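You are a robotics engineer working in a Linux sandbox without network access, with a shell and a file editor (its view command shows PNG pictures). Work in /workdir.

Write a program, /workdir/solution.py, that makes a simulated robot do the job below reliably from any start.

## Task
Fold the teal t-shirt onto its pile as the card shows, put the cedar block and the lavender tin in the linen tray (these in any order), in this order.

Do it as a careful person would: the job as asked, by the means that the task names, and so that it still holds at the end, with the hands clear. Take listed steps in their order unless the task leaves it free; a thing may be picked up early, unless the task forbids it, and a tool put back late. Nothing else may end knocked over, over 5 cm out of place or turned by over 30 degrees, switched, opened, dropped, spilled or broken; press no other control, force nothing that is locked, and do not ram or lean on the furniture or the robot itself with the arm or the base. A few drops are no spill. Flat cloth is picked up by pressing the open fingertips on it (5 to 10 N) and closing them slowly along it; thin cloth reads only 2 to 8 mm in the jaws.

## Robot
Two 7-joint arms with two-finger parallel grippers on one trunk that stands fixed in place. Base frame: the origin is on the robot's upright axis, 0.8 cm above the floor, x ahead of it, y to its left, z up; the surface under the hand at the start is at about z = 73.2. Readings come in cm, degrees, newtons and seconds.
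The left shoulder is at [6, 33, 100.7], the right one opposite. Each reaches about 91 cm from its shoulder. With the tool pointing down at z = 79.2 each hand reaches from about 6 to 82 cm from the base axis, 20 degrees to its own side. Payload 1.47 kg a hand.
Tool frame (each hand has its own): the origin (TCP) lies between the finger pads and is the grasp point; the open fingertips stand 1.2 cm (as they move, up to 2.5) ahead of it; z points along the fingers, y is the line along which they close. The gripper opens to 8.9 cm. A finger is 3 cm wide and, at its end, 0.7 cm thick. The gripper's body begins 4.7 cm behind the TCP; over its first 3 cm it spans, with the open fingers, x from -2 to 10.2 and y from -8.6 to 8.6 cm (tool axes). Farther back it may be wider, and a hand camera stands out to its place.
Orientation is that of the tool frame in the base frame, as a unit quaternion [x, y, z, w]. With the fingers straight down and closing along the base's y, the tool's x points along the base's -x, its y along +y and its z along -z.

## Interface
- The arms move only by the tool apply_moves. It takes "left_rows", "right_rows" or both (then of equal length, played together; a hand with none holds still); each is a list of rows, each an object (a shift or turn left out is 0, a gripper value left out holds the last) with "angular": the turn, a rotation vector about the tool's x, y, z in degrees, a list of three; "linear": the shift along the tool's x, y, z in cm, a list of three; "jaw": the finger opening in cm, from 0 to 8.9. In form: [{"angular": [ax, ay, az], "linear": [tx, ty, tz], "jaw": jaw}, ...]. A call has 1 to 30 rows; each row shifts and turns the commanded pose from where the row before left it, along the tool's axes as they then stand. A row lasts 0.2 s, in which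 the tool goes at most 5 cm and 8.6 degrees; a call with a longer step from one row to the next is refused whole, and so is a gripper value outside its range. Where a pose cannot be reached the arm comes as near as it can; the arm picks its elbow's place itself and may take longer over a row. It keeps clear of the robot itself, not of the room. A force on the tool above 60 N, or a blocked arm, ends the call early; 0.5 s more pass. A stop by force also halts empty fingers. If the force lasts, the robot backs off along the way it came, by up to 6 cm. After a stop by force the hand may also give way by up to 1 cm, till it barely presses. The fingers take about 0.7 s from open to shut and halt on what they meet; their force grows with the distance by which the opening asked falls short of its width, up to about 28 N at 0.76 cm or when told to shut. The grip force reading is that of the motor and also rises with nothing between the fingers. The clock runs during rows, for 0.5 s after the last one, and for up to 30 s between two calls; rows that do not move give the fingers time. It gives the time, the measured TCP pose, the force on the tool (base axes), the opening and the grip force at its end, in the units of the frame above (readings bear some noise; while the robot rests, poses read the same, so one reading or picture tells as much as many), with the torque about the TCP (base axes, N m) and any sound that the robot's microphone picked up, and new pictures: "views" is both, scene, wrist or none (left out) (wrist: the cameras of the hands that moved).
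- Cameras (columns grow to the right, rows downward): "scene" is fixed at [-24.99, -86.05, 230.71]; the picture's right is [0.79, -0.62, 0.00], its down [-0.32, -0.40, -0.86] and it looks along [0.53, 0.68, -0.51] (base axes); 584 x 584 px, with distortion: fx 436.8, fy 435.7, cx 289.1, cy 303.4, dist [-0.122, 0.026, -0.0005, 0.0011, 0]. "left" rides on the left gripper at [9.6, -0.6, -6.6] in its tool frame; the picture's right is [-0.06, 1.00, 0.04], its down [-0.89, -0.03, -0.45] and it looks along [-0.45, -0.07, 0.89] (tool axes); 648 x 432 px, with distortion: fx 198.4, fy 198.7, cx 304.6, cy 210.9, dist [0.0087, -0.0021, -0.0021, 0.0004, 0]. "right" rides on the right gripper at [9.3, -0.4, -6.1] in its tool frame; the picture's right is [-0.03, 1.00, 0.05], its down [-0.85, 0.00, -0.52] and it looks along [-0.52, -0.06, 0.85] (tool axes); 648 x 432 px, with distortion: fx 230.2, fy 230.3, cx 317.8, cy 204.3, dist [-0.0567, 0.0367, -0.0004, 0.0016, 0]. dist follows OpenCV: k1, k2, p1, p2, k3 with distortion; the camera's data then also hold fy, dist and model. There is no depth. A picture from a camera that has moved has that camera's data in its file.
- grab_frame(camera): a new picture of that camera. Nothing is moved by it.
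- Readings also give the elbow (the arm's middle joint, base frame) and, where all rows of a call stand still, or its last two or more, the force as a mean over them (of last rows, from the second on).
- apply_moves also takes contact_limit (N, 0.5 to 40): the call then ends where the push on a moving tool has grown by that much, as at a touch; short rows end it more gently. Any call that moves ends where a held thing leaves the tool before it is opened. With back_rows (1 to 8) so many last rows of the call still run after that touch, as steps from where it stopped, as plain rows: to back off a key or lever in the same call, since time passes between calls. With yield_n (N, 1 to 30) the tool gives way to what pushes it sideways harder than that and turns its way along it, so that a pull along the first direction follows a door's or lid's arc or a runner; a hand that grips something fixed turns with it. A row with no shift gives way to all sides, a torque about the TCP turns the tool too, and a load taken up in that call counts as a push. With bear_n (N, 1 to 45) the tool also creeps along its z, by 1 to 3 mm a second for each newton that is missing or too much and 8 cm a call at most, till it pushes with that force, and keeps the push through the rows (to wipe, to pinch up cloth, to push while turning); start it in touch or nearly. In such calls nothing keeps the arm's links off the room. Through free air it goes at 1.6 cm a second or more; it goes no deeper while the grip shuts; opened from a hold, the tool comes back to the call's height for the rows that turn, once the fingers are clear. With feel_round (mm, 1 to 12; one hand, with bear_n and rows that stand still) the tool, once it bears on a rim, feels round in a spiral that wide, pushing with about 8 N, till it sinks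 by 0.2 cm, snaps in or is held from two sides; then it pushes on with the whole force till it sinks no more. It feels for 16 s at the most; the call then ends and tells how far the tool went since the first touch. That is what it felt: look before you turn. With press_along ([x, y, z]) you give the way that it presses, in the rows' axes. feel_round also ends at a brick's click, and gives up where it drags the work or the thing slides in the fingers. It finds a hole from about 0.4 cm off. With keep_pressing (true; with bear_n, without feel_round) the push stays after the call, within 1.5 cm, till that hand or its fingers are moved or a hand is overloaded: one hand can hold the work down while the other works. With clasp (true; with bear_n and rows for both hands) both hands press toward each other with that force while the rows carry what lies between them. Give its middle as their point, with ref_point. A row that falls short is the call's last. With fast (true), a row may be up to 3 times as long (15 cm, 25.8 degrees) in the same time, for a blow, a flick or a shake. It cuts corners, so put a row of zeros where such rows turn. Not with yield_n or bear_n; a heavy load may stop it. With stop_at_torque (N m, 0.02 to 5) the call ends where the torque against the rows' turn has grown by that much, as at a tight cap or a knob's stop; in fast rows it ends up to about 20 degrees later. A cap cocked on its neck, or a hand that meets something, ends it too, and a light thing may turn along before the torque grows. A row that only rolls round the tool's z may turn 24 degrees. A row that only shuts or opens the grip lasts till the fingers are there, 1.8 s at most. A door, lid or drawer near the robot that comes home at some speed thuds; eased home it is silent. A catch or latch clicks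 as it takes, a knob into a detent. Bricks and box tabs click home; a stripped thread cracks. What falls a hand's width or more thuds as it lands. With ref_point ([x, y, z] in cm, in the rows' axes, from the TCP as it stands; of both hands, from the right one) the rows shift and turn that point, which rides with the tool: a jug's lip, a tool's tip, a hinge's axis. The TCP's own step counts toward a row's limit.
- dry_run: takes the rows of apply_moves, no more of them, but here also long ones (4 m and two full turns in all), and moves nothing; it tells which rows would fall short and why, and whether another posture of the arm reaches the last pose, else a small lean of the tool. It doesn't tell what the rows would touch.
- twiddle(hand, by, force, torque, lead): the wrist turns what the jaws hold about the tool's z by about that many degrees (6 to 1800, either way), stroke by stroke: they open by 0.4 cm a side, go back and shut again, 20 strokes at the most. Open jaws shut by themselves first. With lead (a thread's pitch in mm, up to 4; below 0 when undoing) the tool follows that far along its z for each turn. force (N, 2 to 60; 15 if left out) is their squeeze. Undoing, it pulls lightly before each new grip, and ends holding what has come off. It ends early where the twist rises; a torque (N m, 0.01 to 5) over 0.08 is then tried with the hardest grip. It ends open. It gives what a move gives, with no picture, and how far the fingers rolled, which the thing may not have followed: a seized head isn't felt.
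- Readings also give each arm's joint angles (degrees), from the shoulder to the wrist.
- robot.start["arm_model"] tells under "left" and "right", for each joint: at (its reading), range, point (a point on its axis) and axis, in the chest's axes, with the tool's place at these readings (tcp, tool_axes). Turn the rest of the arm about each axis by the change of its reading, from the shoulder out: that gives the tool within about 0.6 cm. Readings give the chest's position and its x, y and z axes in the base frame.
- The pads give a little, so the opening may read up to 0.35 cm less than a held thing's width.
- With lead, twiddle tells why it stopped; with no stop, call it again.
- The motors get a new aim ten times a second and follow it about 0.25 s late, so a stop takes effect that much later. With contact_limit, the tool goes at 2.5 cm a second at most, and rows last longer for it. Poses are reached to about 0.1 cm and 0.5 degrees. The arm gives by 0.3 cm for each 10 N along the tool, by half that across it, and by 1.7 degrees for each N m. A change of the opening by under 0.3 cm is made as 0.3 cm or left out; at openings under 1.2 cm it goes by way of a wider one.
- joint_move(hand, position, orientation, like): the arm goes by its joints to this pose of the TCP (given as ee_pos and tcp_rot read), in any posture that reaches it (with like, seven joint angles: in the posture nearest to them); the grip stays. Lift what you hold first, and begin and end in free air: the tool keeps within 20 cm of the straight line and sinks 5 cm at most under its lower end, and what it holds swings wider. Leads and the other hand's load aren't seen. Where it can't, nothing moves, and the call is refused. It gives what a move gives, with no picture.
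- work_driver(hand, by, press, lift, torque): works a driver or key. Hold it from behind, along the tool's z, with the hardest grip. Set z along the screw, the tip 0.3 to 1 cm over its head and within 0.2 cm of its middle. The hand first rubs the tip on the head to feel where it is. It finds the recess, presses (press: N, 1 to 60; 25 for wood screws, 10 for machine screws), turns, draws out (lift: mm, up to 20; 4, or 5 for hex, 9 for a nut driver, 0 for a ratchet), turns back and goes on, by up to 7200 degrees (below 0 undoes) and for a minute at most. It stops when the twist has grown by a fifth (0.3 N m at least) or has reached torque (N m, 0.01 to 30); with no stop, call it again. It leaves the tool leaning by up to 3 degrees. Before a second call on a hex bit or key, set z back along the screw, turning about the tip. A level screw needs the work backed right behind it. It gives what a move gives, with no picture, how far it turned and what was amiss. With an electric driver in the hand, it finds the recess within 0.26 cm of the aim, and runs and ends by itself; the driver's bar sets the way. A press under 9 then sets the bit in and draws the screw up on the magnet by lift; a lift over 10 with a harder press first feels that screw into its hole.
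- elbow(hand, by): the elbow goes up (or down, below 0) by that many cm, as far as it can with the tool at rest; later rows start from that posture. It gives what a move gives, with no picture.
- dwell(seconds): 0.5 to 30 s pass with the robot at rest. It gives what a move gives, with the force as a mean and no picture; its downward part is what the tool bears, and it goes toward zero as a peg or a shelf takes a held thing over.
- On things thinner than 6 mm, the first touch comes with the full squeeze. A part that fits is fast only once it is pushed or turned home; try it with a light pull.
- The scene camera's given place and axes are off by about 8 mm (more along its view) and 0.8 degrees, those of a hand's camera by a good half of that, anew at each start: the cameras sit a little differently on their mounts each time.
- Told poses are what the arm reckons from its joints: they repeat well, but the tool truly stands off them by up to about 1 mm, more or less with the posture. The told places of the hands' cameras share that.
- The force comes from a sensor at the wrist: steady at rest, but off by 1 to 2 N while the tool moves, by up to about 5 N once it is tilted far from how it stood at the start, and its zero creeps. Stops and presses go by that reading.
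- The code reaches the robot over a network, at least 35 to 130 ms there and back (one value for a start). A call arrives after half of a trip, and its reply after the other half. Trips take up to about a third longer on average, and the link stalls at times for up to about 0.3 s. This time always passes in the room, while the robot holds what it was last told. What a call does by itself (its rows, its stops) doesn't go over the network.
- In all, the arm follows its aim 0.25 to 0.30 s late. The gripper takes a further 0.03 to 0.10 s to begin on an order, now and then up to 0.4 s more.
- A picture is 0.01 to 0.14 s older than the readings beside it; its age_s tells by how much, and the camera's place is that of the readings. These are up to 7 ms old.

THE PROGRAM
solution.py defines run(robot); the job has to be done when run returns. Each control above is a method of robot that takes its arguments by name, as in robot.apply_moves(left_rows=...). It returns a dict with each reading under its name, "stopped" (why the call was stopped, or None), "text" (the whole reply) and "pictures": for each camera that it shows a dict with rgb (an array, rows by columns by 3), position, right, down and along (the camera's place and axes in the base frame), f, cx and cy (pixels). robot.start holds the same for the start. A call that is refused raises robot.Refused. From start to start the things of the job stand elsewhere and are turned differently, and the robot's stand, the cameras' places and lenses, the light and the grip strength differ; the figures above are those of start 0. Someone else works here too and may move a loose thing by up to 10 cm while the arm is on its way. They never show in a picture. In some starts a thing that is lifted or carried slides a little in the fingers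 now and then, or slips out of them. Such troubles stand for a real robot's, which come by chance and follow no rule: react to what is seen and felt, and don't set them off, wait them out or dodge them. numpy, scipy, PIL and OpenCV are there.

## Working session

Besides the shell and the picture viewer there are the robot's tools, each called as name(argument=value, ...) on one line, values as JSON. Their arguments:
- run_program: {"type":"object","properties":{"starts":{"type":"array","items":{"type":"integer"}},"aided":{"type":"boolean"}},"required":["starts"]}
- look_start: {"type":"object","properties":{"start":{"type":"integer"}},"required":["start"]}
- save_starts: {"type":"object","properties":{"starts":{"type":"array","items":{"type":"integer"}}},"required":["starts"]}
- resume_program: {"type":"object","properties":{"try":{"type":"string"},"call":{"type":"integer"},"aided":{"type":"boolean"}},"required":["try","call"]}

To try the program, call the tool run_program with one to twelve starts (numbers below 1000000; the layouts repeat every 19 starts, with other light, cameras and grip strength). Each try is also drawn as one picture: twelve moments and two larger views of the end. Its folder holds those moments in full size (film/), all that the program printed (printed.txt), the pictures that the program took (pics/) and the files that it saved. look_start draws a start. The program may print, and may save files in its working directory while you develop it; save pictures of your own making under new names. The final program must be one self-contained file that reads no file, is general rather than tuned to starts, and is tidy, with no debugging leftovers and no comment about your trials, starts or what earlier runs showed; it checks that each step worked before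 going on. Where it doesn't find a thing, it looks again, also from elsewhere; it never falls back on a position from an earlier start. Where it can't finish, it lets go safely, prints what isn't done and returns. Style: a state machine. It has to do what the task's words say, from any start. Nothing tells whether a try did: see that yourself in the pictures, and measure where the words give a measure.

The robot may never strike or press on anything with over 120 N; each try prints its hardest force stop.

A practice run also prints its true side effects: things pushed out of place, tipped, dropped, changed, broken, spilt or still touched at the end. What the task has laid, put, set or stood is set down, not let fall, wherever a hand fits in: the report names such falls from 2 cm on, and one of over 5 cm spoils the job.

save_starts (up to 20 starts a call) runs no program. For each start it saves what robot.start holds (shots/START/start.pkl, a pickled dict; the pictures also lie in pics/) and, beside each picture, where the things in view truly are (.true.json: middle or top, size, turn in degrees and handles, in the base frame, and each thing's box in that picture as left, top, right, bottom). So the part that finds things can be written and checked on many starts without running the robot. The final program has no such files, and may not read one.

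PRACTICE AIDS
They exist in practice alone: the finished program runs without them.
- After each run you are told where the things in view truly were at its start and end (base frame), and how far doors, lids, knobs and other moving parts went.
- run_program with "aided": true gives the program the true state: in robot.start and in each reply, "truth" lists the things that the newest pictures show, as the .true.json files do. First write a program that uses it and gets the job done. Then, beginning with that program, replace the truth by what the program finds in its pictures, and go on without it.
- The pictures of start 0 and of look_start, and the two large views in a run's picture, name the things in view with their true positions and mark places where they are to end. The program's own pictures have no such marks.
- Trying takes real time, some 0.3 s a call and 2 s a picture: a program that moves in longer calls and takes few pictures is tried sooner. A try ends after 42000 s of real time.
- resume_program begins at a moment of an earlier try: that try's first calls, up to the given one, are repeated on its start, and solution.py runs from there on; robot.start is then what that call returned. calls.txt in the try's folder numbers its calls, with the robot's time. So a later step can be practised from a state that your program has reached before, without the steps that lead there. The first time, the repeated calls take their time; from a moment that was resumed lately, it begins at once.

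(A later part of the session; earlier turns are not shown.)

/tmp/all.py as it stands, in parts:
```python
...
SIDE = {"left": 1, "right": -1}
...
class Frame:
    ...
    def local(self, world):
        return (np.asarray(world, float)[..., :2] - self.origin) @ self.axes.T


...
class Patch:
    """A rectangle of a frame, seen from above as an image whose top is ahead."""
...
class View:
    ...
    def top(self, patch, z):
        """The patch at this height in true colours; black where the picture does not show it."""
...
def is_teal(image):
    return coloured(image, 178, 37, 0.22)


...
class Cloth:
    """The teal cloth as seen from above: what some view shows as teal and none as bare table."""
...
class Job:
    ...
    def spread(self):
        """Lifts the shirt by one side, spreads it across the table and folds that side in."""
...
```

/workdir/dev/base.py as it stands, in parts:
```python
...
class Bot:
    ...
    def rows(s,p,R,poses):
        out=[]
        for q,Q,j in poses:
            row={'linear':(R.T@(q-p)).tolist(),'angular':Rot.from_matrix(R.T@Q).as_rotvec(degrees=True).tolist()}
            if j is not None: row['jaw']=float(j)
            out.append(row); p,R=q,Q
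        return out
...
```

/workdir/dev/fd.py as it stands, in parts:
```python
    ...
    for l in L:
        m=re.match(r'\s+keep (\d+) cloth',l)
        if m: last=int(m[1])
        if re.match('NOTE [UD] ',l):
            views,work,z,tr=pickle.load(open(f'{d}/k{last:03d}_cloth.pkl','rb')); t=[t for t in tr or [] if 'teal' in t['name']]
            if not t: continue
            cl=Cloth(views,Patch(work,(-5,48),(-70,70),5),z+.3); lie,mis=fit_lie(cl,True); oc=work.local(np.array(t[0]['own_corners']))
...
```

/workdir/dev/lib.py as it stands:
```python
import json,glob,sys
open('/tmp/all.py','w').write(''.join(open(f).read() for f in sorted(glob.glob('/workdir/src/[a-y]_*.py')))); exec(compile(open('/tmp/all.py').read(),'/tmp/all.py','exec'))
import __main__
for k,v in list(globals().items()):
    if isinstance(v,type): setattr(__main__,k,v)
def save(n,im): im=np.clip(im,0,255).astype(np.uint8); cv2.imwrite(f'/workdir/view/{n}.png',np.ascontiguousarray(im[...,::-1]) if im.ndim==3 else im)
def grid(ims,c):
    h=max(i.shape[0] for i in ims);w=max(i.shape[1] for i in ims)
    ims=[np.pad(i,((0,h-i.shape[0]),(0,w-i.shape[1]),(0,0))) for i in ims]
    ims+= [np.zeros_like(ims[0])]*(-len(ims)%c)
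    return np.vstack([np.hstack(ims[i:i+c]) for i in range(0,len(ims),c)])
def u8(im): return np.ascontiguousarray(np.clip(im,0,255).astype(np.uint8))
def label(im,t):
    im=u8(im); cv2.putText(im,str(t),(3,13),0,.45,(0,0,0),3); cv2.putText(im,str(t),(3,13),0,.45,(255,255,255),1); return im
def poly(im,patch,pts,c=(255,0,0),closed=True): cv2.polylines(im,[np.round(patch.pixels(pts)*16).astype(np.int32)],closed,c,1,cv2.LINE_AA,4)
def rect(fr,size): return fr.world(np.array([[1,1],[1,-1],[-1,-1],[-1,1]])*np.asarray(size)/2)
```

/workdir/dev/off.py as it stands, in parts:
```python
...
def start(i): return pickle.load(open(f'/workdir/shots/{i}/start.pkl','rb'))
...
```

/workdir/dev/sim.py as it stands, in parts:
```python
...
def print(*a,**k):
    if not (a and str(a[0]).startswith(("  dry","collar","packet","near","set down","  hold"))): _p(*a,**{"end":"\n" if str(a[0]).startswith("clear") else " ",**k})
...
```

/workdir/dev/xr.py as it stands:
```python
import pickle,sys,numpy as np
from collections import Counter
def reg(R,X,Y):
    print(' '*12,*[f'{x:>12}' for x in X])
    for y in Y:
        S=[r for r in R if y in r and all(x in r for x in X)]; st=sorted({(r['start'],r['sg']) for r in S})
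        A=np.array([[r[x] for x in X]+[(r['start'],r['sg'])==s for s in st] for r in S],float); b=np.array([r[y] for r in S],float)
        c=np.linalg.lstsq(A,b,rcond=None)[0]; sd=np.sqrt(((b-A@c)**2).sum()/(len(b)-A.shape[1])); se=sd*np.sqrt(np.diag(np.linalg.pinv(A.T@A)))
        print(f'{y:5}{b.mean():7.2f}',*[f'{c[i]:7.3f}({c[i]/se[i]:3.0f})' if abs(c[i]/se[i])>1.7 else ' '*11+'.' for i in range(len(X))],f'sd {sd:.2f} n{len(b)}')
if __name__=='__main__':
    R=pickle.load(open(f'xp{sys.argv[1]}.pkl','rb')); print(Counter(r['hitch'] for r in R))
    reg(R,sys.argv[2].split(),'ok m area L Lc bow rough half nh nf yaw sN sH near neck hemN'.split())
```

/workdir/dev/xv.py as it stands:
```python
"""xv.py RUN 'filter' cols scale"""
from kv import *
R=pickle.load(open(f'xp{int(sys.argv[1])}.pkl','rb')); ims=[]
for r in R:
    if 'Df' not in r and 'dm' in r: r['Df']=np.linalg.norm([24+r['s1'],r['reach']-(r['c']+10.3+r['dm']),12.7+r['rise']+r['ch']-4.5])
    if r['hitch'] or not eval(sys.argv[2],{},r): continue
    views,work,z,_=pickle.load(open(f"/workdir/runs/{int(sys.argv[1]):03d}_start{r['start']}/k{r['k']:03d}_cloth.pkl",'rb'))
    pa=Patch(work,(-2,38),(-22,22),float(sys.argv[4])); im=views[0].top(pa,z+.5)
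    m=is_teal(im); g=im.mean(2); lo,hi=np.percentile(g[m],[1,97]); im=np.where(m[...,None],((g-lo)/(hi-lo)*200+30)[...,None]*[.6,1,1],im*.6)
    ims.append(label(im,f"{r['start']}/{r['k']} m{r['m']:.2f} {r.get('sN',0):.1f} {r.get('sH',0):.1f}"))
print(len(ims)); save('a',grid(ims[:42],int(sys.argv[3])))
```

View /workdir/view/a.png

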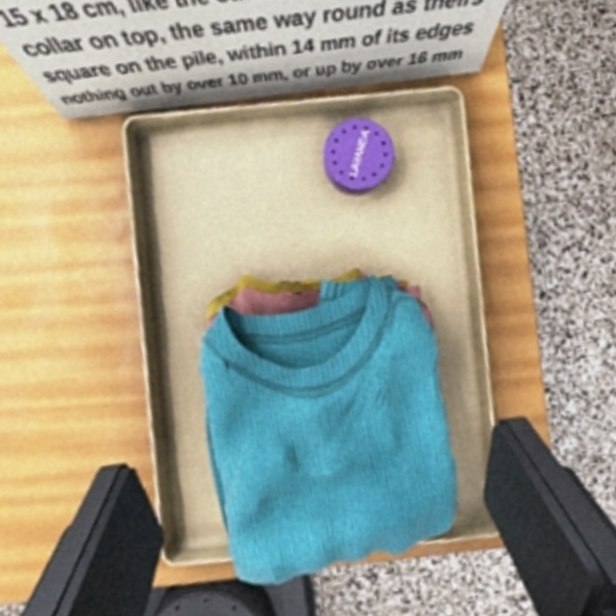

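```bash
cd /workdir/dev; cat > wu.py <<'EOF'
import re,glob,sys,numpy as np
from collections import Counter
C=Counter(); N=Counter()
for r in sys.argv[1:]:
  for d in sorted(glob.glob(f'/workdir/runs/{int(r):03d}_*')):
    st=''; was=[0,0]; prev=[None,None]
    for l in open(d+'/printed.txt'):
        if l.startswith('STATE'): st=l.split()[1]; N[st]+=1
        if l.startswith('Hitch') and d[-12:]!='034_start404': C[l.strip()[:90]]+=1
        q=re.findall(r'\[([^\]]*)\] F\S+ \S+ q\[([^\]]*)\]',l)
        if len(q)==2:
            for i in 0,1:
                a=np.array(q[i][1].split(),int); w=abs(a[0])>95 or abs(a[2])>110
                if w and not was[i] and st!='survey':
                    k=(st,l.split()[0],'lr'[i]); C[k]+=1
                    if C[k]<3: print(d[-12:],k,prev[i],'->',q[i])
                was[i]=w; prev[i]=q[i]
for k,v in C.most_common(): print(v,k)
print(N['spread'],N['untangle'])
EOF
python3 wu.py 31 33 34 | sed 's/  */ /g'; python3 - <<'EOF'
import pickle,glob
s=pickle.load(open(sorted(glob.glob('/workdir/shots/*/start.pkl'))[0],'rb')); m=s['arm_model']['left']
print([j['range'] for j in (m['joints'] if isinstance(m,dict) and 'joints' in m else [])], m.keys() if isinstance(m,dict) else '')
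EOF
grep -n "" ../runs/034_start404/calls.txt | sed -n 166,176p | cut -c1-100
```

```text
031_start311 ('spread', 'carry', 'r') ('59.6 10.8 75. ', ' 8 50 37 95 -89 29 81') -> (' 40.9 -16.3 109. ', '-85 53 133 121 -31 79 -13')
031_start311 ('inspect', 'look', 'r') (' 80.3 -24.1 89.8', ' 29 44 -35 77 47 41 -42') -> (' 56.8 -16.4 104. ', ' 133 29 -118 128 24 31 5')
031_start311 ('spread', 'carry', 'r') (' 41.2 -15.7 109.2', ' 80 -41 -42 121 -18 73 -24') -> (' 82.5 -16.9 79. ', ' 165 -71 -130 54 -34 47 -52')
031_start311 ('pick', 'look', 'r') (' 46.8 -41.1 97.7', '-23 -30 10 148 21 35 -28') -> ('56.2 2.2 81.9', '-104 -29 141 121 9 7 22')
031_start312 ('untangle', 'pinch', 'l') ('55.6 7.4 93.9', '-55 -9 83 133 0 12 16') -> ('67.3 -0.8 74.3', '-125 -61 141 69 32 52 29')
031_start312 ('spread', 'pinch', 'l') (' 55. 14. 102.8', '-33 -23 54 130 0 30 30') -> (' 77. -11.3 74.2', '-130 -74 151 60 9 6 28')
031_start312 ('inspect', 'look', 'r') ('82.3 -6.5 88.6', ' -2 64 48 51 -53 50 23') -> (' 57.8 -13.7 102.7', '-90 20 118 124 -51 37 52')
031_start312 ('pick', 'look', 'r') (' 46.7 -40.3 96.4', '-46 -35 32 149 41 39 -42') -> ('50.5 19.2 80.5', '-99 -41 146 100 57 18 -40')
031_start314 ('smooth', 'smooth', 'r') (' 53.3 -34.3 94. ', '-58 -26 57 141 40 29 -23') -> (' 52.9 -32.5 79.9', '-119 -24 118 126 31 45 -14')
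031_start315 ('fold_hem', 'pinch', 'r') (' 56. -22.9 103.6', '-27 -23 39 135 9 26 11') -> ('54. -2.1 74.9', '-110 -39 136 109 58 44 89')
031_start315 ('take_stock', 'look', 'r') (' 74.4 -50.6 89.2', '-52 39 44 94 -43 28 19') -> (' 59.1 -53.4 93.3', '-100 21 80 123 -22 26 -4')
031_start316 ('untangle', 'pinch', 'l') ('54.3 17.5 93.8', '-35 -17 56 142 38 13 -25') -> ('62.2 10.6 74.1', '-123 -51 135 91 41 55 8')
031_start316 ('hang_by_cuffs', 'pinch', 'l') (' 54.2 24.4 102.7', '-44 -36 52 137 37 32 -10') -> ('55.2 26.1 74.2', '-118 -40 124 119 47 46 16')
031_start316 ('inspect', 'lift_hands', 'l') ('51.9 29.4 80.8', '-71 10 71 146 -21 11 3') -> ('51.9 33.5 88.5', '-114 22 111 142 -29 29 4')
031_start316 ('spread', 'pinch', 'l') (' 54.1 24.3 102.8', '-11 -24 23 139 -2 26 19') -> ('52.7 29.3 74.2', ' 130 -33 -121 151 32 -30 -56')
031_start316 ('inspect', 'look', 'l') ('63.9 23.5 88.4', ' 49 29 -53 102 50 60 -91') -> (' 53.9 24.3 102.6', ' 123 49 -120 136 55 41 -21')
031_start316 ('spread', 'carry', 'l') (' 38.4 18.6 112.9', ' 66 -42 -31 120 -12 79 -26') -> ('74.5 21.4 81.5', ' 155 -55 -134 75 -23 51 -49')
031_start316 ('fold_hem', 'pinch', 'l') (' 54.1 24.5 102.7', '-30 -29 41 139 18 26 3') -> ('51.7 5.6 74.2', '-104 -39 129 117 64 45 82')
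031_start316 ('stack', 'stack', 'r') (' 56.7 -26.5 79.5', ' 54 28 -50 152 -20 -39 -55') -> (' 52. -26.7 87.8', ' 114 20 -106 138 31 35 -107')
031_start316 ('untangle', 'carry', 'l') (' 60.4 23.8 105.6', '-89 28 109 114 -33 47 12') -> (' 60. 29.3 105.5', '-98 31 112 117 -36 47 14')
031_start316 ('untangle', 'carry', 'l') ('65.9 41.4 87.6', ' 44 26 -55 116 58 27 -52') -> (' 60.3 24. 105.5', ' 113 20 -114 115 36 48 -36')
031_start316 ('spread', 'carry', 'l') ('57.7 2.7 73.5', ' -7 40 38 115 -106 25 100') -> (' 38.4 23.2 107.7', '-100 60 138 129 -30 82 -17')
031_start316 ('stack', 'stack', 'r') (' 56.6 -26.6 79.5', ' 61 33 -59 151 -27 -40 135') -> (' 51.9 -26.6 87.8', ' 113 22 -105 138 34 36 70')
031_start317 ('lay_out', 'carry', 'r') (' 60.9 -21.9 106.4', '-55 -12 60 113 25 45 -27') -> (' 78.3 -17.9 75.6', '-142 -57 144 80 66 30 -51')
031_start317 ('fold_hem', 'pinch', 'l') (' 56.8 14. 103.9', '-28 -18 48 128 2 27 18') -> ('50.4 -2.3 75.2', '-103 -39 135 110 58 43 90')
031_start318 ('lay_out', 'carry', 'l') (' 61.9 14.9 106.5', '-93 1 110 108 6 43 -14') -> ('78.8 18. 75.6', '-145 -57 147 79 61 29 -49')
031_start319 ('find_room', 'look', 'r') (' 46.7 -39.9 96.6', ' 38 -43 -46 149 -43 40 20') -> (' 63.2 -30.6 93.2', ' 113 -11 -110 124 -21 23 12')
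031_start319 ('lay_out', 'carry', 'l') (' 63.3 27. 106.3', '-66 -7 67 110 18 44 -22') -> ('80.2 31.4 75.5', '-152 -58 143 79 68 30 -52')
031_start320 ('find_room', 'look', 'r') (' 46.7 -40. 96.5', ' 37 -43 -46 149 -43 39 20') -> (' 60.9 -29.3 92.1', ' 103 -6 -100 130 -11 19 5')
031_start322 ('inspect', 'look', 'l') ('74.1 20. 89.4', ' 28 44 -36 70 46 67 -78') -> (' 57.4 14.3 103.6', ' 129 28 -112 125 16 31 17')
033_start380 ('inspect', 'lift_hands', 'l') ('54.1 26. 80.5', '-51 13 55 140 -25 12 6') -> ('54.1 30.1 88.2', '-104 13 106 138 -14 25 -6')
033_start383 ('untangle', 'look', 'r') (' 46.7 -33.6 96.4', '-30 -35 28 151 31 34 -24') -> ('57.4 6.2 93.8', '-82 -30 117 111 23 22 12')
033_start386 ('hang_by_cuffs', 'pinch', 'l') (' 57.9 25.1 102.4', '-44 -24 52 133 18 26 4') -> ('58.2 29.5 73.9', '-132 -39 133 113 40 45 22')
033_start386 ('hang_by_cuffs', 'carry', 'l') (' 63.8 28.1 105.1', '-91 11 99 111 -9 41 -4') -> (' 63.2 32.9 105.1', '-100 15 104 113 -14 41 -1')
033_start387 ('untangle', 'pinch', 'r') ('56.9 -9.5 95.3', '-58 -17 84 131 26 16 -7') -> ('63.9 -5.7 75.7', '-122 -57 131 80 44 62 15')
033_start387 ('lay_out', 'carry', 'r') (' 62.9 -23.4 106.9', '-95 9 107 109 -6 43 -6') -> (' 80. -18.9 76. ', '-146 -58 146 76 60 30 -47')
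033_start405 ('untangle', 'carry', 'r') ('79.7 14.7 80. ', ' 11 86 42 42 -77 0 26') -> (' 46.7 -34.3 96.4', '-129 47 132 149 -53 46 36')
033_start405 ('untangle', 'look', 'r') (' 46.7 -34.4 96.3', '-30 -35 27 151 31 34 -25') -> ('60.4 5.6 93.9', '-91 -31 123 106 24 22 9')
034_start380 ('untangle', 'untangle', 'l') (' 56.5 18.6 102.5', '-39 -25 54 132 17 26 8') -> ('67.9 -1.7 87.4', '-127 -43 145 79 37 48 -34')
034_start381 ('untangle', 'carry', 'r') (' 63.1 -24.7 106.9', '-86 19 102 109 -21 45 4') -> (' 62.7 -32. 107. ', '-96 22 106 110 -24 47 6')
034_start381 ('hang_by_cuffs', 'pinch', 'r') (' 57. -25.3 104.3', '-44 -28 50 132 25 30 -4') -> (' 77.2 -27.6 75.7', '-142 -66 130 69 35 49 42')
034_start381 ('hang_by_cuffs', 'pinch', 'r') (' 56.9 -25.4 104.3', '-45 -29 51 132 28 30 -6') -> (' 79.7 -27.1 75.8', '-140 -68 129 69 34 41 38')
034_start381 ('fold_hem', 'pinch', 'r') (' 56.9 -25.4 104.2', '-35 -24 42 133 16 28 2') -> ('54.8 -4.9 75.8', '-109 -40 131 110 60 47 83')
034_start381 ('pick', 'pick', 'l') ('64.7 2.2 90. ', ' 51 50 -45 61 33 80 23') -> ('46.8 34.6 97.8', ' 142 38 -147 149 37 39 -30')
034_start385 ('untangle', 'untangle', 'l') (' 57.1 24. 103.5', '-38 -24 47 133 14 27 7') -> ('56. -7.3 88.3', '-102 -31 136 100 26 37 -4')
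034_start387 ('pick', 'look', 'l') ('45.7 35.8 93.8', ' 25 -36 -31 156 -30 29 15') -> ('58.9 36.1 81.8', ' 126 -33 -123 110 -33 54 -66')
034_start388 ('pick', 'look', 'l') ('39.7 34.5 92.5', ' 18 -50 -23 167 -35 35 28') -> ('52.7 35.1 80.5', ' 115 -24 -116 126 -30 46 -64')
034_start402 ('hang_by_cuffs', 'carry', 'l') (' 62.6 29.2 105.6', '-91 24 104 112 -29 46 9') -> (' 62.4 33.7 105.4', '-97 26 105 113 -30 46 10')
33 ('inspect', 'look', 'l')
30 ('inspect', 'look', 'r')
24 ('spread', 'carry', 'l')
22 ('spread', 'carry', 'r')
19 ('spread', 'pinch', 'l')
15 ('untangle', 'pinch', 'l')
11 ('find_room', 'look', 'r')
9 ('untangle', 'carry', 'l')
9 ('lay_out', 'carry', 'l')
7 ('inspect', 'lift_hands', 'l')
6 ('pick', 'look', 'r')
5 ('stack', 'stack', 'r')
5 ('lay_out', 'carry', 'r')
4 ('untangle', 'carry', 'r')
3 ('hang_by_cuffs', 'pinch', 'l')
3 ('pick', 'look', 'l')
2 ('fold_hem', 'pinch', 'r')
2 ('fold_hem', 'pinch', 'l')
2 ('untangle', 'look', 'r')
2 ('hang_by_cuffs', 'carry', 'l')
2 ('untangle', 'untangle', 'l')
2 ('hang_by_cuffs', 'pinch', 'r')
1 ('smooth', 'smooth', 'r')
1 ('take_stock', 'look', 'r')
1 Hitch in pick: the fingers came down on the lavender tin
1 Hitch in stow: stopped in row 6 (right hand): the held thing left the tool; the commanded 
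1 Hitch in pick: the lavender tin is not in the fingers
1 Hitch in spread: a pinch took no cloth
1 ('untangle', 'pinch', 'r')
1 Hitch in untangle: no two far tips were found
1 ('pick', 'pick', 'l')
453 131
[] dict_keys(['at', 'range', 'point', 'axis', 'slides', 'tcp', 'tool_axes'])
166:166 375.9 s joint_move
167:167 376.9 s apply_moves
168:168 378.3 s apply_moves
169:169 379.1 s joint_move
170:170 380.1 s apply_moves
171:171 381.5 s apply_moves
172:172 382.4 s joint_move
173:173 383.3 s apply_moves
174:174 384.8 s apply_moves
175:175 385.6 s joint_move
176:176 386.6 s apply_moves
```

```bash
cd /workdir/dev; python3 xp.py 34; cat > xq3.py <<'EOF'
from xr import *
R=[r for r in pickle.load(open('xp34.pkl','rb')) if not r['hitch']]
for r in R:
    h='lr'[r['sg']<0]; r['ct'],r['ht']=r['ct'+h],r['ht'+h]; r['kind']='re' if abs(r['askew'])<45 else 'flip' if r['askew']*r['sg']<0 else 'non'
    r['flip']=float(r['kind']=='flip'); r['non']=float(r['kind']=='non')
if __name__=='__main__':
  reg(R,'s1 hi ct ht flip non up len'.split(),'m L rough bow half wr cd yaw sN sH near hIn'.split())
  for kind in 'flip','non','re':
    for up in 0,1:
        Q=[r for r in R if r['kind']==kind and r.get('up',1)==up]; md=lambda k:np.median([r[k] for r in Q if k in r])
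        print(kind,'DU'[up],len(Q),*[f'{k} {md(k):.2f}' for k in 'm L rough bow half yaw len cAl cIn hAl hIn sN sH ct ht'.split()])
EOF
python3 xq3.py; python3 xv.py 34 "m>.255" 7 5.5
```

```text
76
                       s1           hi           ct           ht         flip          non           up          len
m       0.19            .            .            .            .            .   0.078(  3)   0.059(  3)            . sd 0.08 n70
L      32.33            .            .            .            .            .  -1.206( -4)            .            . sd 0.80 n70
rough   0.31            .            .            .            .            .   0.154(  2)            .            . sd 0.19 n70
bow     0.11            .            .            .            .            .            .            .            . sd 0.74 n70
half   13.95            .            .            .            .            .  -1.261( -3)            .            . sd 0.92 n70
wr      0.13            .            .            .            .            .            .            .            . sd 0.05 n70
cd      0.63            .            .            .            .            .            .            .            . sd 0.84 n70
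yaw     1.22            .            .   2.412(  3)            .  -4.572( -3)  -2.973( -2)   1.992(  2)            . sd 3.58 n70
sN     -0.00            .            .   1.381(  6)  -0.520( -3)            .  -0.714( -2)            .            . sd 0.88 n70
sH     -0.13            .            .            .   0.637(  3)            .  -0.842( -2)            .            . sd 1.07 n70
near    3.51            .            .  -1.328( -5)            .            .            .            .            . sd 1.00 n70
hIn     1.45            .            .            .  -0.277( -2)            .            .            .   0.179(  2) sd 0.63 n70
flip D 6 m 0.13 L 33.14 rough 0.24 bow -0.17 half 13.65 yaw -1.19 len 23.41 cAl 1.13 cIn 0.95 hAl 1.61 hIn 1.17 sN -0.37 sH 0.38 ct 0.16 ht 0.00
flip U 9 m 0.32 L 32.13 rough 0.22 bow -0.12 half 13.84 yaw -0.23 len 22.18 cAl -0.82 cIn 1.29 hAl 1.77 hIn 1.36 sN -0.72 sH 0.60 ct 0.00 ht 0.00
non D 7 m 0.19 L 31.54 rough 0.38 bow 0.11 half 12.70 yaw -0.11 len 22.41 cAl 1.06 cIn 1.77 hAl 0.79 hIn 1.26 sN -0.58 sH -0.70 ct 0.00 ht 0.00
non U 8 m 0.28 L 31.35 rough 0.39 bow 0.27 half 13.60 yaw 1.46 len 22.32 cAl 1.47 cIn 1.46 hAl 0.73 hIn 1.15 sN 0.34 sH -1.35 ct 0.00 ht 0.00
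re D 28 m 0.14 L 32.94 rough 0.23 bow 0.18 half 14.10 yaw 0.31 len 24.07 cAl 1.43 cIn 1.41 hAl 1.51 hIn 1.65 sN -0.33 sH 0.45 ct -0.22 ht -0.05
re U 18 m 0.22 L 32.50 rough 0.25 bow 0.09 half 14.43 yaw 4.52 len 23.54 cAl 1.44 cIn 1.39 hAl 1.38 hIn 1.57 sN 0.01 sH -0.32 ct -0.24 ht 0.96
21
```

View /workdir/view/a.png

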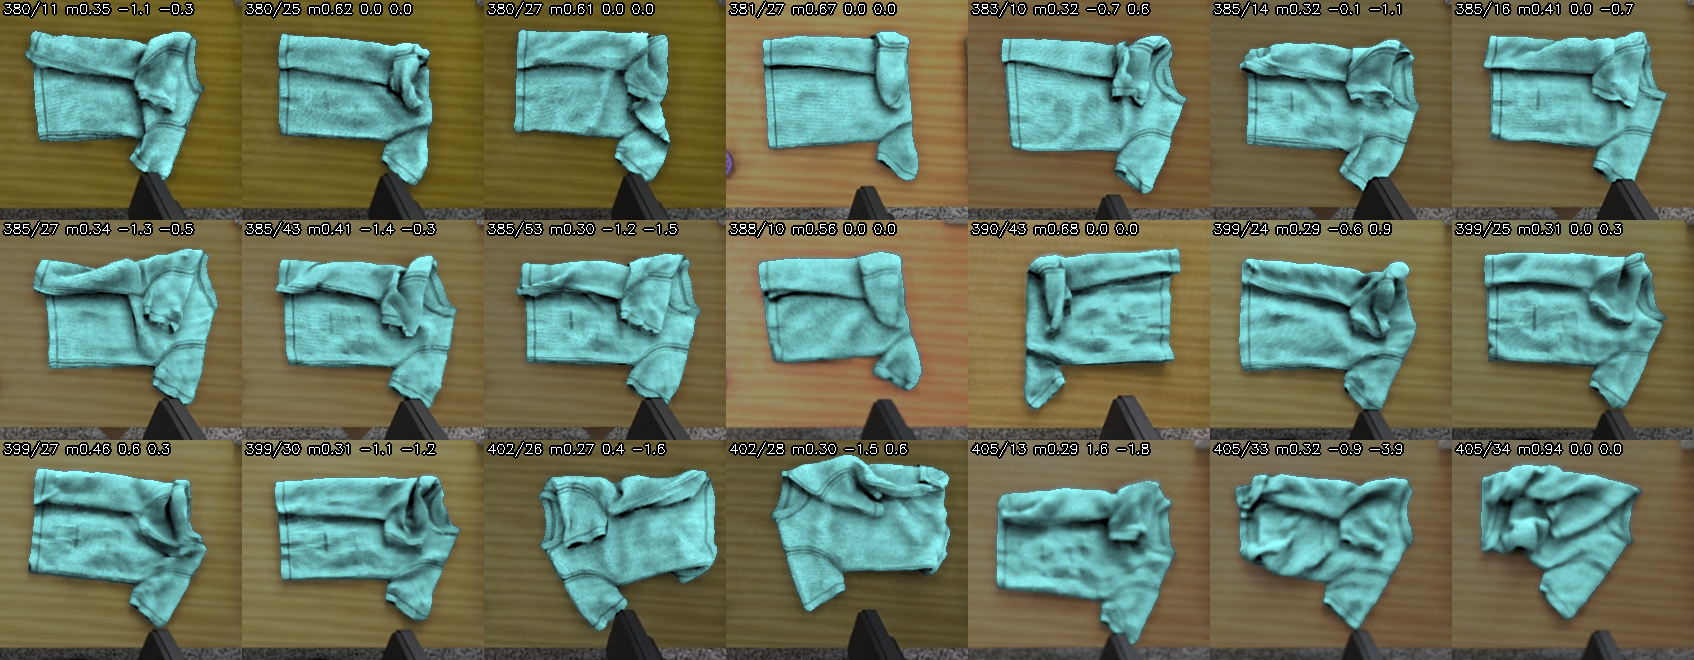

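```bash
cd /workdir/dev; (python3 st.py 30; python3 st.py 31; python3 st.py 34) > /tmp/st.txt 2>&1; python3 rp.py 32 > /tmp/rp32.txt; cat > t2.py <<'EOF'
import re,numpy as np
np.set_printoptions(precision=2,suppress=True,linewidth=200)
F=lambda s:np.array(s.split(),float); rows=[]
for l in open('/tmp/st.txt'):
    for m in re.finditer(r'>S([lr])\S+ m(\S+) D (\S+) (\S+) >SIDE \[([^\]]*)\] (\S+) (?:>TURN \[([^\]]*)\] (\S+) )+>HEM drift (\S+) \[([^\]]*)\] (\S+) >stack > \[([^\]]*)\] \[([^\]]*)\] \[([^\]]*)\] (\S+) yaw (\S+) \S+ neck (\S+) pink \S+ flaws \[([^\]]*)\]',l):
        g=m.groups(); sg=1 if g[0]=='l' else -1; lo,hi,sz=F(g[11]),F(g[12]),F(g[13])
        rows.append((int(l.split(':')[0]),sg,float(g[1]),float(g[2]),float(g[3]),float(g[7]),*sz,float(g[15]),F(g[17])[-1],*(lo+hi)/2,float(g[16]),F(g[9])[0]))
t=open('/tmp/rp32.txt').read().replace('\n ',' ')
for l in t.split('\n'):
    for m in re.finditer(r'm(\S+) D([lr])\[([^\]]*)\] <[^>]*> (?:<\d+:\[3[^\]]*\]([^>]*)> )+<\d+:\[(1[^\]]*)\][^>]*> +STACK\d+ \[([^\]]*)\] \[([^\]]*)\]\[([^\]]*)\] f\S+ yaw(\S+) out\S+ dk(\S+) oc(\S+)',l):
        g=m.groups(); rows.append((int(l.split(':')[0]),1 if g[1]=='l' else -1,float(g[0]),*F(g[2]),float(g[3]),*F(g[5]),float(g[8]),float(g[10]),*(F(g[6])+F(g[7]))/2,float(g[9]),F(g[4])[0]))
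R=np.array(rows); R=R[R[:,0]>300]; print('start sg m sN sH fill L W yaw oc cx cy dk L0'); print(R[np.lexsort((R[:,3],R[:,1]))])
R=R[R[:,12]>.04]
for sg in 1,-1:
    S=R[R[:,1]==sg]; A=np.c_[S[:,3],S[:,4],np.ones(len(S))]
    for n,j in ('W',7),('yaw',8),('oc',9),('cx',10),('cy',11):
        c=np.linalg.lstsq(A,S[:,j],rcond=None)[0]; print(sg,n,c,np.std(S[:,j]-A@c).round(2),len(S))
EOF
python3 t2.py; awk '/STATE judge_lie/{b=""} {b=b"\n"substr($0,1,170)} /STATE untangle/{if(b~/judge_lie/)print FILENAME b; b=""}' ../runs/034_start402/printed.txt | grep -v "^PAR\|^GEO\|STATE untangle\|STATE judge" | tail -42
```

```text
start sg m sN sH fill L W yaw oc cx cy dk L0
[[383.    -1.     0.26  -1.2   -0.2    0.85  17.3   14.    -3.    -1.2    0.35  -0.6    0.08  16.8 ]
 [405.    -1.     0.06  -1.1    1.2    0.88  18.    14.9    1.    -1.3   -1.    -0.05   0.13  18.1 ]
 [382.    -1.     0.19  -1.    -0.4    0.87  17.7   15.    -0.    -0.7   -0.25  -0.4    0.11  17.7 ]
 [388.    -1.     0.11  -0.9    0.4    0.9   18.    15.4    0.    -1.5   -0.1   -0.3    0.12  17.8 ]
 [399.    -1.     0.15  -0.9    0.3    0.9   17.7   14.3    0.    -1.1    0.95  -0.65   0.13  18.2 ]
 [404.    -1.     0.17  -0.9    0.1    0.89  18.2   15.7    0.    -1.7   -0.3   -0.6    0.15  17.6 ]
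 [380.    -1.     0.19  -0.8    0.5    0.87  17.2   14.5   -2.    -0.6   -0.1   -0.35   0.13  17.  ]
 [386.    -1.     0.23  -0.8    0.3    0.88  17.7   14.8    5.    -0.1    0.35   1.05   0.13  17.6 ]
 [399.    -1.     0.17  -0.7    0.     0.89  17.4   15.1   -4.    -1.9    0.9   -0.45   0.12  17.8 ]
 [380.    -1.     0.15  -0.6    0.5    0.88  17.7   14.9    5.    -0.7    0.75   0.3    0.15  17.3 ]
 [383.    -1.     0.12  -0.6    0.1    0.89  17.9   14.4   -1.    -0.1    0.5   -0.4    0.13  16.9 ]
 [405.    -1.     0.13  -0.6    0.5    0.93  18.1   14.8    0.     0.2    0.65  -0.25   0.09  16.9 ]
 [383.    -1.     0.23  -0.6    0.5    0.87  17.8   14.4    2.    -0.3    1.1   -0.7    0.02  17.  ]
 [385.    -1.     0.24  -0.6    0.3    0.88  17.3   14.5    9.     0.7    0.6   -0.1    0.12  17.4 ]
 [384.    -1.     0.07  -0.3   -0.4    0.92  18.4   14.7   -4.    -0.1   -0.9   -0.3    0.15  18.  ]
 [388.    -1.     0.13  -0.2   -0.7    0.9   18.4   15.5    4.    -0.1    1.05  -0.4    0.13  17.8 ]
 [381.    -1.     0.11   0.1    0.5    0.89  17.1   15.7   -2.    -0.4   -1.45   0.3    0.14  17.  ]
 [386.    -1.     0.19   0.1   -0.7    0.86  17.3   15.2    4.     0.7   -0.55   0.15   0.14  18.4 ]
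 [385.    -1.     0.27   0.2   -0.3    0.86  17.7   15.1   11.     2.3    1.     1.     0.03  17.8 ]
 [385.    -1.     0.22   0.3    0.4    0.9   18.2   15.1    3.     3.3    0.6   -0.3    0.01  17.8 ]
 [388.    -1.     0.1    0.4    0.5    0.91  18.1   17.1   10.    -1.6    0.6    0.4    0.12  18.  ]
 [381.    -1.     0.12   0.5    0.3    0.87  17.5   15.4    1.    -0.    -0.3    0.1    0.14  17.8 ]
 [383.    -1.     0.23   0.6    0.2    0.88  17.5   15.1    2.     3.3    0.45   0.4    0.01  16.6 ]
 [385.    -1.     0.18   0.6    0.5    0.9   17.6   14.3    2.     1.5    0.1   -0.3    0.11  18.  ]
 [385.    -1.     0.14   0.7    0.1    0.91  17.7   14.5   12.     1.3    0.55   0.5    0.09  17.7 ]
 [380.    -1.     0.1    0.7    0.5    0.9   17.8   15.1    4.    -0.     1.4   -0.55   0.    17.4 ]
 [385.    -1.     0.12   0.8    1.7    0.89  17.7   14.1    8.     2.     1.     0.15   0.09  17.8 ]
 [402.    -1.     0.08   0.8    1.8    0.91  18.4   15.5   -4.    -0.4    0.65  -1.15   0.14  17.8 ]
 [387.    -1.     0.17   1.     1.1    0.87  17.6   16.6    4.     0.1    0.1   -0.3    0.13  17.9 ]
 [390.    -1.     0.09   1.2    0.5    0.89  18.6   16.1    3.    -0.4    1.05  -0.55   0.16  18.  ]
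 [381.    -1.     0.1    1.2    0.5    0.93  17.8   15.2    4.     0.3    0.5   -0.15   0.13  17.3 ]
 [387.     1.     0.13  -0.9   -1.1    0.91  18.9   15.5   -1.    -1.8    0.25  -0.35   0.14  17.7 ]
 [390.     1.     0.19  -0.8    0.7    0.88  18.1   15.1    6.    -0.1    0.55   0.25   0.07  17.8 ]
 [387.     1.     0.13  -0.2    0.5    0.92  18.6   14.9   -4.    -1.2    0.8   -0.75   0.12  18.1 ]
 [390.     1.     0.16  -0.1    1.2    0.93  17.6   17.3    2.     0.3    0.8   -0.35   0.11  18.1 ]
 [391.     1.     0.14  -0.1    0.1    0.92  18.6   15.6    1.     0.1    0.3    0.4    0.12  18.1 ]
 [387.     1.     0.15   0.2   -1.     0.92  18.3   15.4   -2.    -1.9    0.2   -0.8    0.13  18.3 ]
 [387.     1.     0.16   0.3   -0.2    0.9   18.5   16.3   -2.     0.5   -0.15  -0.55   0.13  17.  ]
 [390.     1.     0.15   0.4   -1.     0.91  18.    14.4    2.    -1.8    0.15  -0.15   0.09  17.9 ]
 [387.     1.     0.11   0.4    1.1    0.92  18.1   15.8   -2.    -0.     0.25  -0.6    0.14  17.9 ]
 [390.     1.     0.14   0.5   -1.2    0.92  17.9   14.5   -1.    -0.6    0.45  -0.25   0.14  18.3 ]]
1 W [-0.01  0.52 15.53] 0.68 10
1 yaw [-2.1   0.47 -0.12] 2.49 10
1 oc [ 0.42  0.71 -0.57] 0.63 10
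1 cx [-0.16  0.14  0.37] 0.23 10
1 cy [-0.26  0.01 -0.32] 0.36 10
-1 W [ 0.4  -0.07 15.17] 0.67 26
-1 yaw [ 2.31 -0.52  2.53] 3.95 26
-1 oc [ 0.74 -0.12 -0.12] 0.81 26
-1 cx [0.15 0.07 0.22] 0.65 26
-1 cy [ 0.06 -0.08 -0.13] 0.44 26
  carry n48 dt6.6 t726 r5482 | l [46.7 46.2 96.4] F1 8.88 q[  8 -29 -28 148  -7  30 -15] | r [ 75.7 -20.8  96.6] F1 0.59 q[ 15  41 -11  56   8  71  79] 
  carry n48 dt10.8 t730 r5548 | l [46.7 46.2 96.4] F1 8.88 q[  8 -29 -28 148  -7  30 -15] | r [ 60.4 -24.6  79.7] F1 0.56 q[ 49  28 -39 145  -5 -30 116] 
  stack n10 dt2.6 t733 r5564 | l [46.8 46.2 96.4] F1 8.88 q[  8 -29 -28 148  -7  30 -15] | r [ 55.6 -24.3  87.9] F0 3.46 q[ 94   7 -83 132   8  32  95] 
STATE check_stack t 732.6
  unwind n0 dt735.0 t735 r5566 | l [46.7 46.2 96.4] F1 8.88 q[  8 -29 -28 148  -7  30 -15] | r [ 46.7 -33.8  96.5] F1 3.46 q[ 20 -34 -22 152 -22  31  15] 
  look n5 dt1.8 t737 r5568 | l [46.7 46.3 96.4] F1 8.88 q[  8 -29 -28 148  -7  30 -15] | r [ 60.6 -24.6  94.3] F1 8.88 q[ 30   0 -21 128  -7  24  12] 
  keep 37 down
  keep 38 final
on pile [-8.8 -9. ] [10.1  6.7] [18.4 15.5] 0.9 yaw -4
  TRUE top 9.1
  corners [[-7.8, -7.2], [8.3, -7.5], [9.4, 4.3], [-6.6, 6.2]] neck [ 8.9 -1.6]
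NOTE neck 0.14 pink 6 flaws [ 0.4  0.4  1.1 -0.9 -0.2  1.4  0.8 -0.4] [-1.  -1.9]
STATE fetch t 736.8
  fetch n7 dt2.3 t739 r5571 | l [46.7 46.2 96.4] F1 8.88 q[  7 -29 -27 148  -7  31 -14] | r [ 61.2 -28.6  82.5] F0 5.02 q[ 22  24 -20 106  10  50  -7] 
  fetch n23 dt3.1 t742 r5599 | l [46.7 46.2 96.4] F1 8.88 q[  7 -29 -27 148  -7  31 -14] | r [ 61.3 -28.6  78.5] F2 5.02 q[ 23  28 -20 107  13  45  -9] STOP stopped in ro
  squeeze n8 dt3.5 t746 r5662 | l [46.7 46.2 96.4] F1 8.88 q[  7 -29 -27 148  -7  31 -14] | r [ 61.3 -28.5  78.7] F6 1.16 q[ 23  28 -20 107  13  45  -8] 
  carry n14 dt3.4 t749 r5718 | l [46.7 46.2 96.4] F1 8.88 q[  7 -29 -27 148  -7  31 -14] | r [ 61.3 -28.7 117.5] F1 1.09 q[ 24  -5 -20  95   4  60 -12] 
  trail n18 dt4.2 t753 r5780 | l [46.7 46.2 96.4] F1 8.88 q[  7 -29 -27 148  -7  31 -14] | r [68.8 25.5 75.3] F4 0.99 q[ 27  79  35  58  17 -11 -55] 
  let_go n7 dt2.4 t756 r5803 | l [46.7 46.2 96.4] F1 8.88 q[  7 -29 -27 148  -7  31 -14] | r [68.7 25.6 81.1] F2 3.04 q[ 28  69  30  64  21  -9 -51] 
STATE inspect t 755.7
  lift_hands n2 dt1.1 t757 r5808 | l [46.7 46.2 96.4] F1 8.88 q[  7 -29 -27 148  -7  31 -14] | r [68.6 21.5 88.5] F2 3.04 q[ 20  55  32  79  22  -8 -51] 
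  look n9 dt3.3 t760 r5811 | l [ 56.5  26.9 102.8] F1 8.88 q[  5 -18   2 136 -14  25  22] | r [ 58.   -1.1 102.7] F1 8.88 q[114  31 -89 112  21  33  18] 
  keep 39 cloth
  TRUE top 7.4
../runs/034_start402/printed.txt
misfit 0.14 yaw 61 crease [12.5 -1.3]
STATE hang_by_cuffs t 822.3
../runs/034_start402/printed.txt
misfit 0.19 yaw -178 crease [26.  -4.9]
STATE spread t 958.0
  hold 1 right len 24.8 [False, True]
  hold -1 left len 23.7 [False, True]
../runs/034_start402/printed.txt
misfit 0.18 yaw -177 crease [25.6 -5.3]
STATE spread t 1029.5
  hold 1 right len 23.5 [False, True]
  hold -1 left len 22.8 [False, True]
../runs/034_start402/printed.txt
misfit 0.2 yaw -179 crease [26.6 -4.4]
STATE spread t 1103.8
  hold 1 right len 23.2 [False, True]
  hold -1 left len 23.5 [False, True]
```

```bash
cd /workdir/dev; grep -n "^z \|keep .* cloth\|^STATE spread\|^span" ../runs/034_start402/printed.txt | tail -16 | tr '\n' ';'; grep -h "^z " ../runs/03[134]_*/printed.txt | sed 's/pile.*//' | awk '{print $(NF-1),$NF}' | sort -n | uniq | tr '\n' ';'; echo; grep -c "False" ../runs/03[134]_*/printed.txt | grep -v ":0" | sed 's/.*runs.//;s/.printed.txt//' | tr '\n' ' '
cat > t1.py <<'EOF'
from kv import *
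import re
ims=[]
for d in sorted(glob.glob('/workdir/runs/03[134]_*')):
    t=open(d+'/printed.txt').read()
    for m in re.finditer(r'keep (\d+) cloth\n(?:(?!keep).*\n){1,7}?STATE spread.*\n((?:(?!STATE).*\n)*)STATE untangle',t):
        views,work,z,_=pickle.load(open(f'{d}/k{int(m[1]):03d}_cloth.pkl','rb')); pa=Patch(work,(-4,40),(-32,32),4.4)
        im=np.where((work.local(pa.places)[...,1]>0)[...,None],views[0].top(pa,z+.5),views[1].top(pa,z+.5))
        ims.append(label(u8(im),d[-11:].replace('_start','_')+'/'+m[1]+' '+''.join(re.findall(r'(T|F)(?:rue|alse)',m[2]))+' dry'*('dry' in m[2])))
print(len(ims)); save('a',grid(ims[:42],6))
EOF
python3 t1.py
```

```text
565:span 35.3;575:span 35.8;582:  keep 47 cloth;591:span 40.6;598:  keep 48 cloth;602:STATE spread t 958.0;619:span 40.6;627:  keep 50 cloth;636:span 41.1;642:  keep 51 cloth;646:STATE spread t 1029.5;663:span 40.2;671:  keep 53 cloth;680:span 42.5;687:  keep 54 cloth;691:STATE spread t 1103.8;-31.0 21.1;-31.0 25.4;-31.0 25.6;-31.0 25.7;-30.3 22.1;-30.2 21.7;-30.0 21.7;-28.8 24.8;-27.5 24.7;-26.7 21.0;-25.6 21.3;-25.5 21.3;-24.3 23.2;-24.0 22.8;-24.0 23.0;-24.0 23.1;-24.0 23.2;-24.0 23.3;-24.0 25.3;-24.0 25.4;-24.0 25.5;-24.0 25.6;-24.0 29.2;-24.0 29.5;-24.0 29.6;-23.9 21.9;-23.8 21.8;-23.6 21.6;-21.4 19.4;
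031_start315:1 031_start316:1 031_start318:1 033_start380:1 033_start381:5 033_start383:5 033_start385:2 033_start402:3 034_start381:11 034_start385:6 034_start390:2 034_start402:9 38
```

View /workdir/view/a.png

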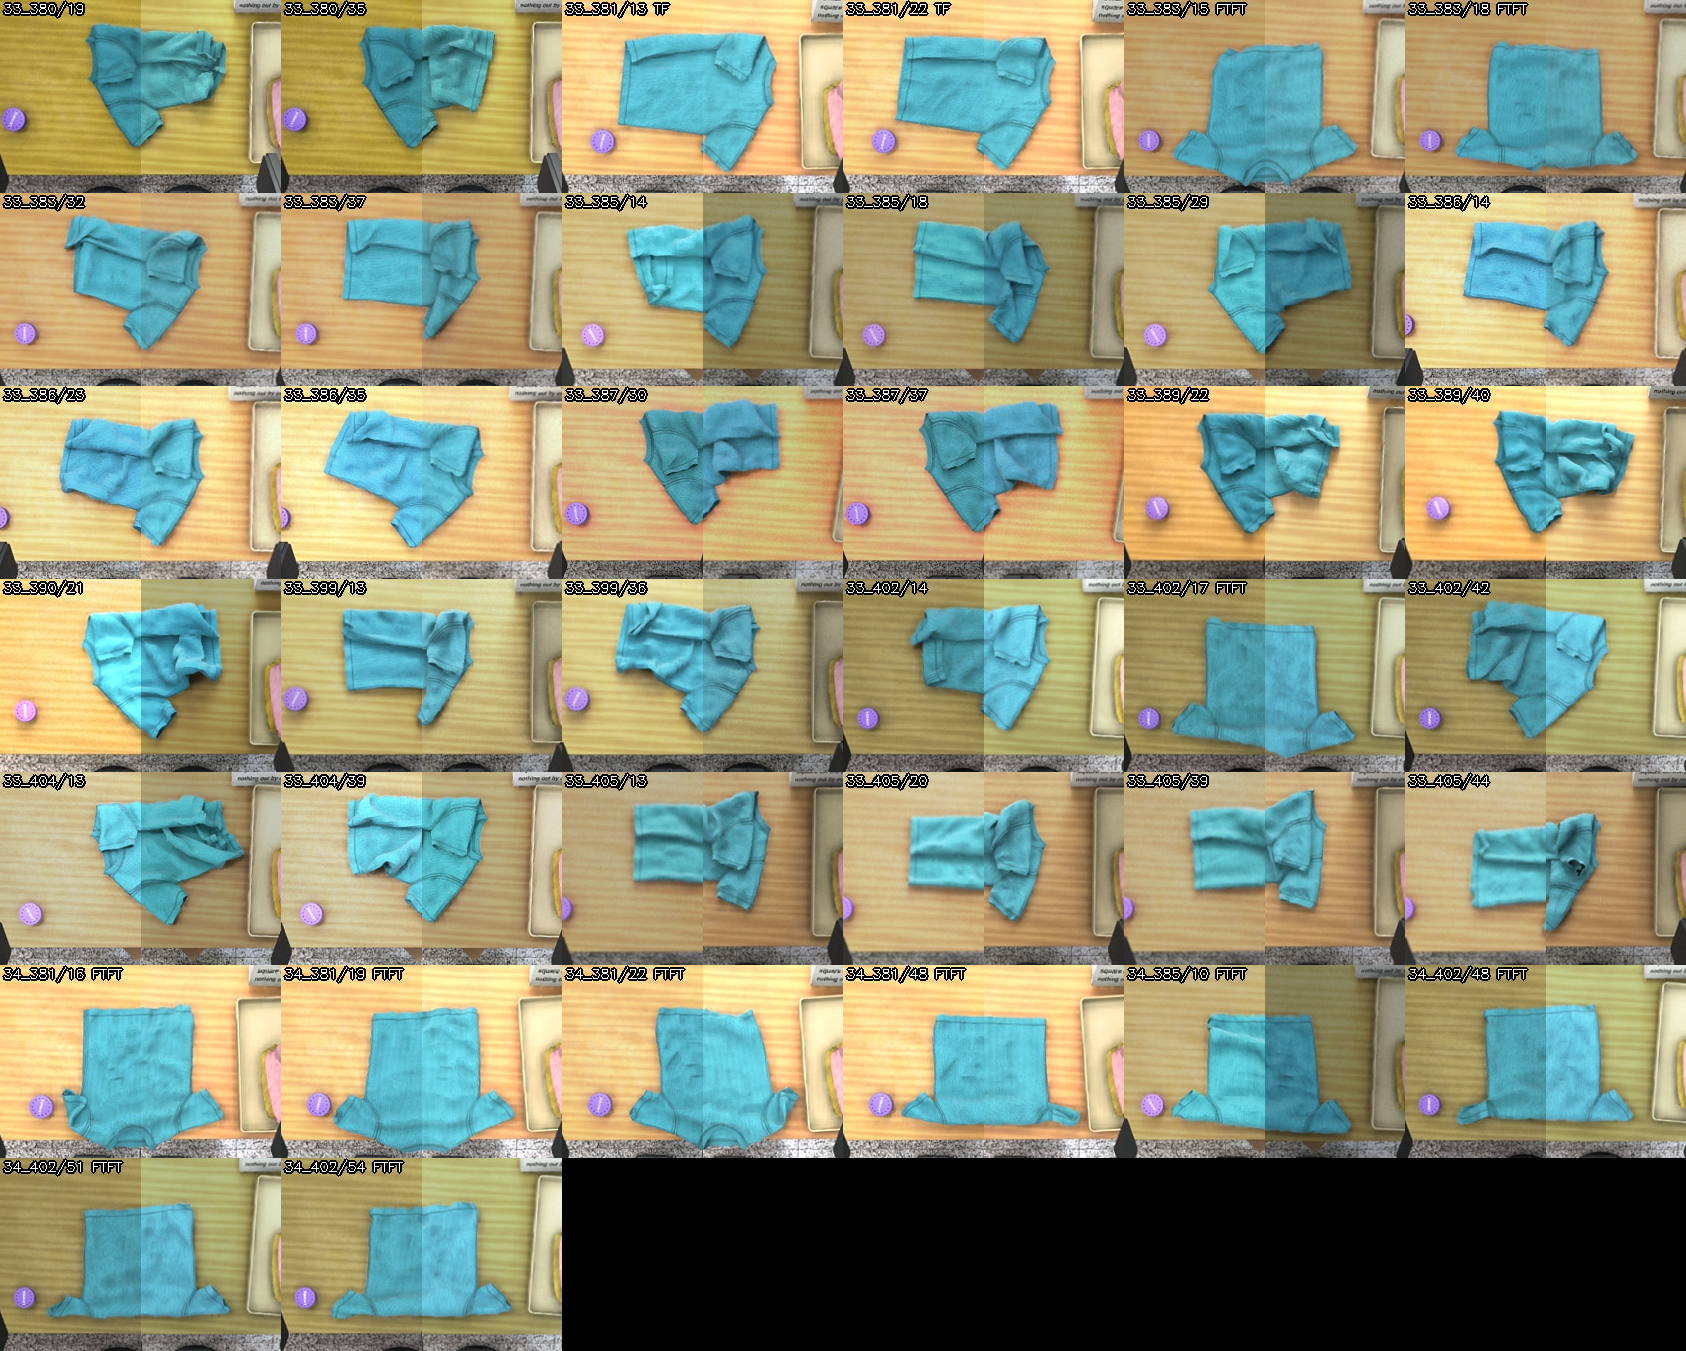

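```bash
cd /workdir/dev; cat > t3.py <<'EOF'
"""t3.py RUN starts: spread, strip, turned strip, packet, stack for each stacking"""
from kv import *
import re
ims=[]
def con(im):
    m=is_teal(im); g=im.mean(2); lo,hi=np.percentile(g[m],[1,97]); return np.where(m[...,None],((g-lo)/(hi-lo)*200+30)[...,None]*[.6,1,1],im*.7)
for s in sys.argv[2:]:
    d=f'/workdir/runs/{int(sys.argv[1]):03d}_start{s}'; ks=[]; first=False
    for l in open(d+'/printed.txt'):
        m=re.match(r'  keep (\d+) (cloth|final)',l)
        if l.startswith('STATE stack'): first=True
        if m and m[2]=='cloth': ks.append(int(m[1]))
        if m and m[2]=='final' and first:
            first=False
            for k,kind in [(k,'cloth') for k in ks[-4:]]+[(int(m[1]),'final')]:
                views,work,z,_=pickle.load(open(f'{d}/k{k:03d}_{kind}.pkl','rb')); cl=Cloth(views,Patch(work,(-5,48),(-70,70),5),z+.3); c=work.local(cl.middle)
                R=20 if cl.area>330 else 12.5; pa=Patch(work,(c[0]-R,c[0]+R),(c[1]-R,c[1]+R),160/R); ims.append(label(con(views[-1].top(pa,z+.4)),f'{s}/{k}'))
save('a',grid(ims,5))
EOF
python3 t3.py 34 385 399 404
```

```text
(no output)
```

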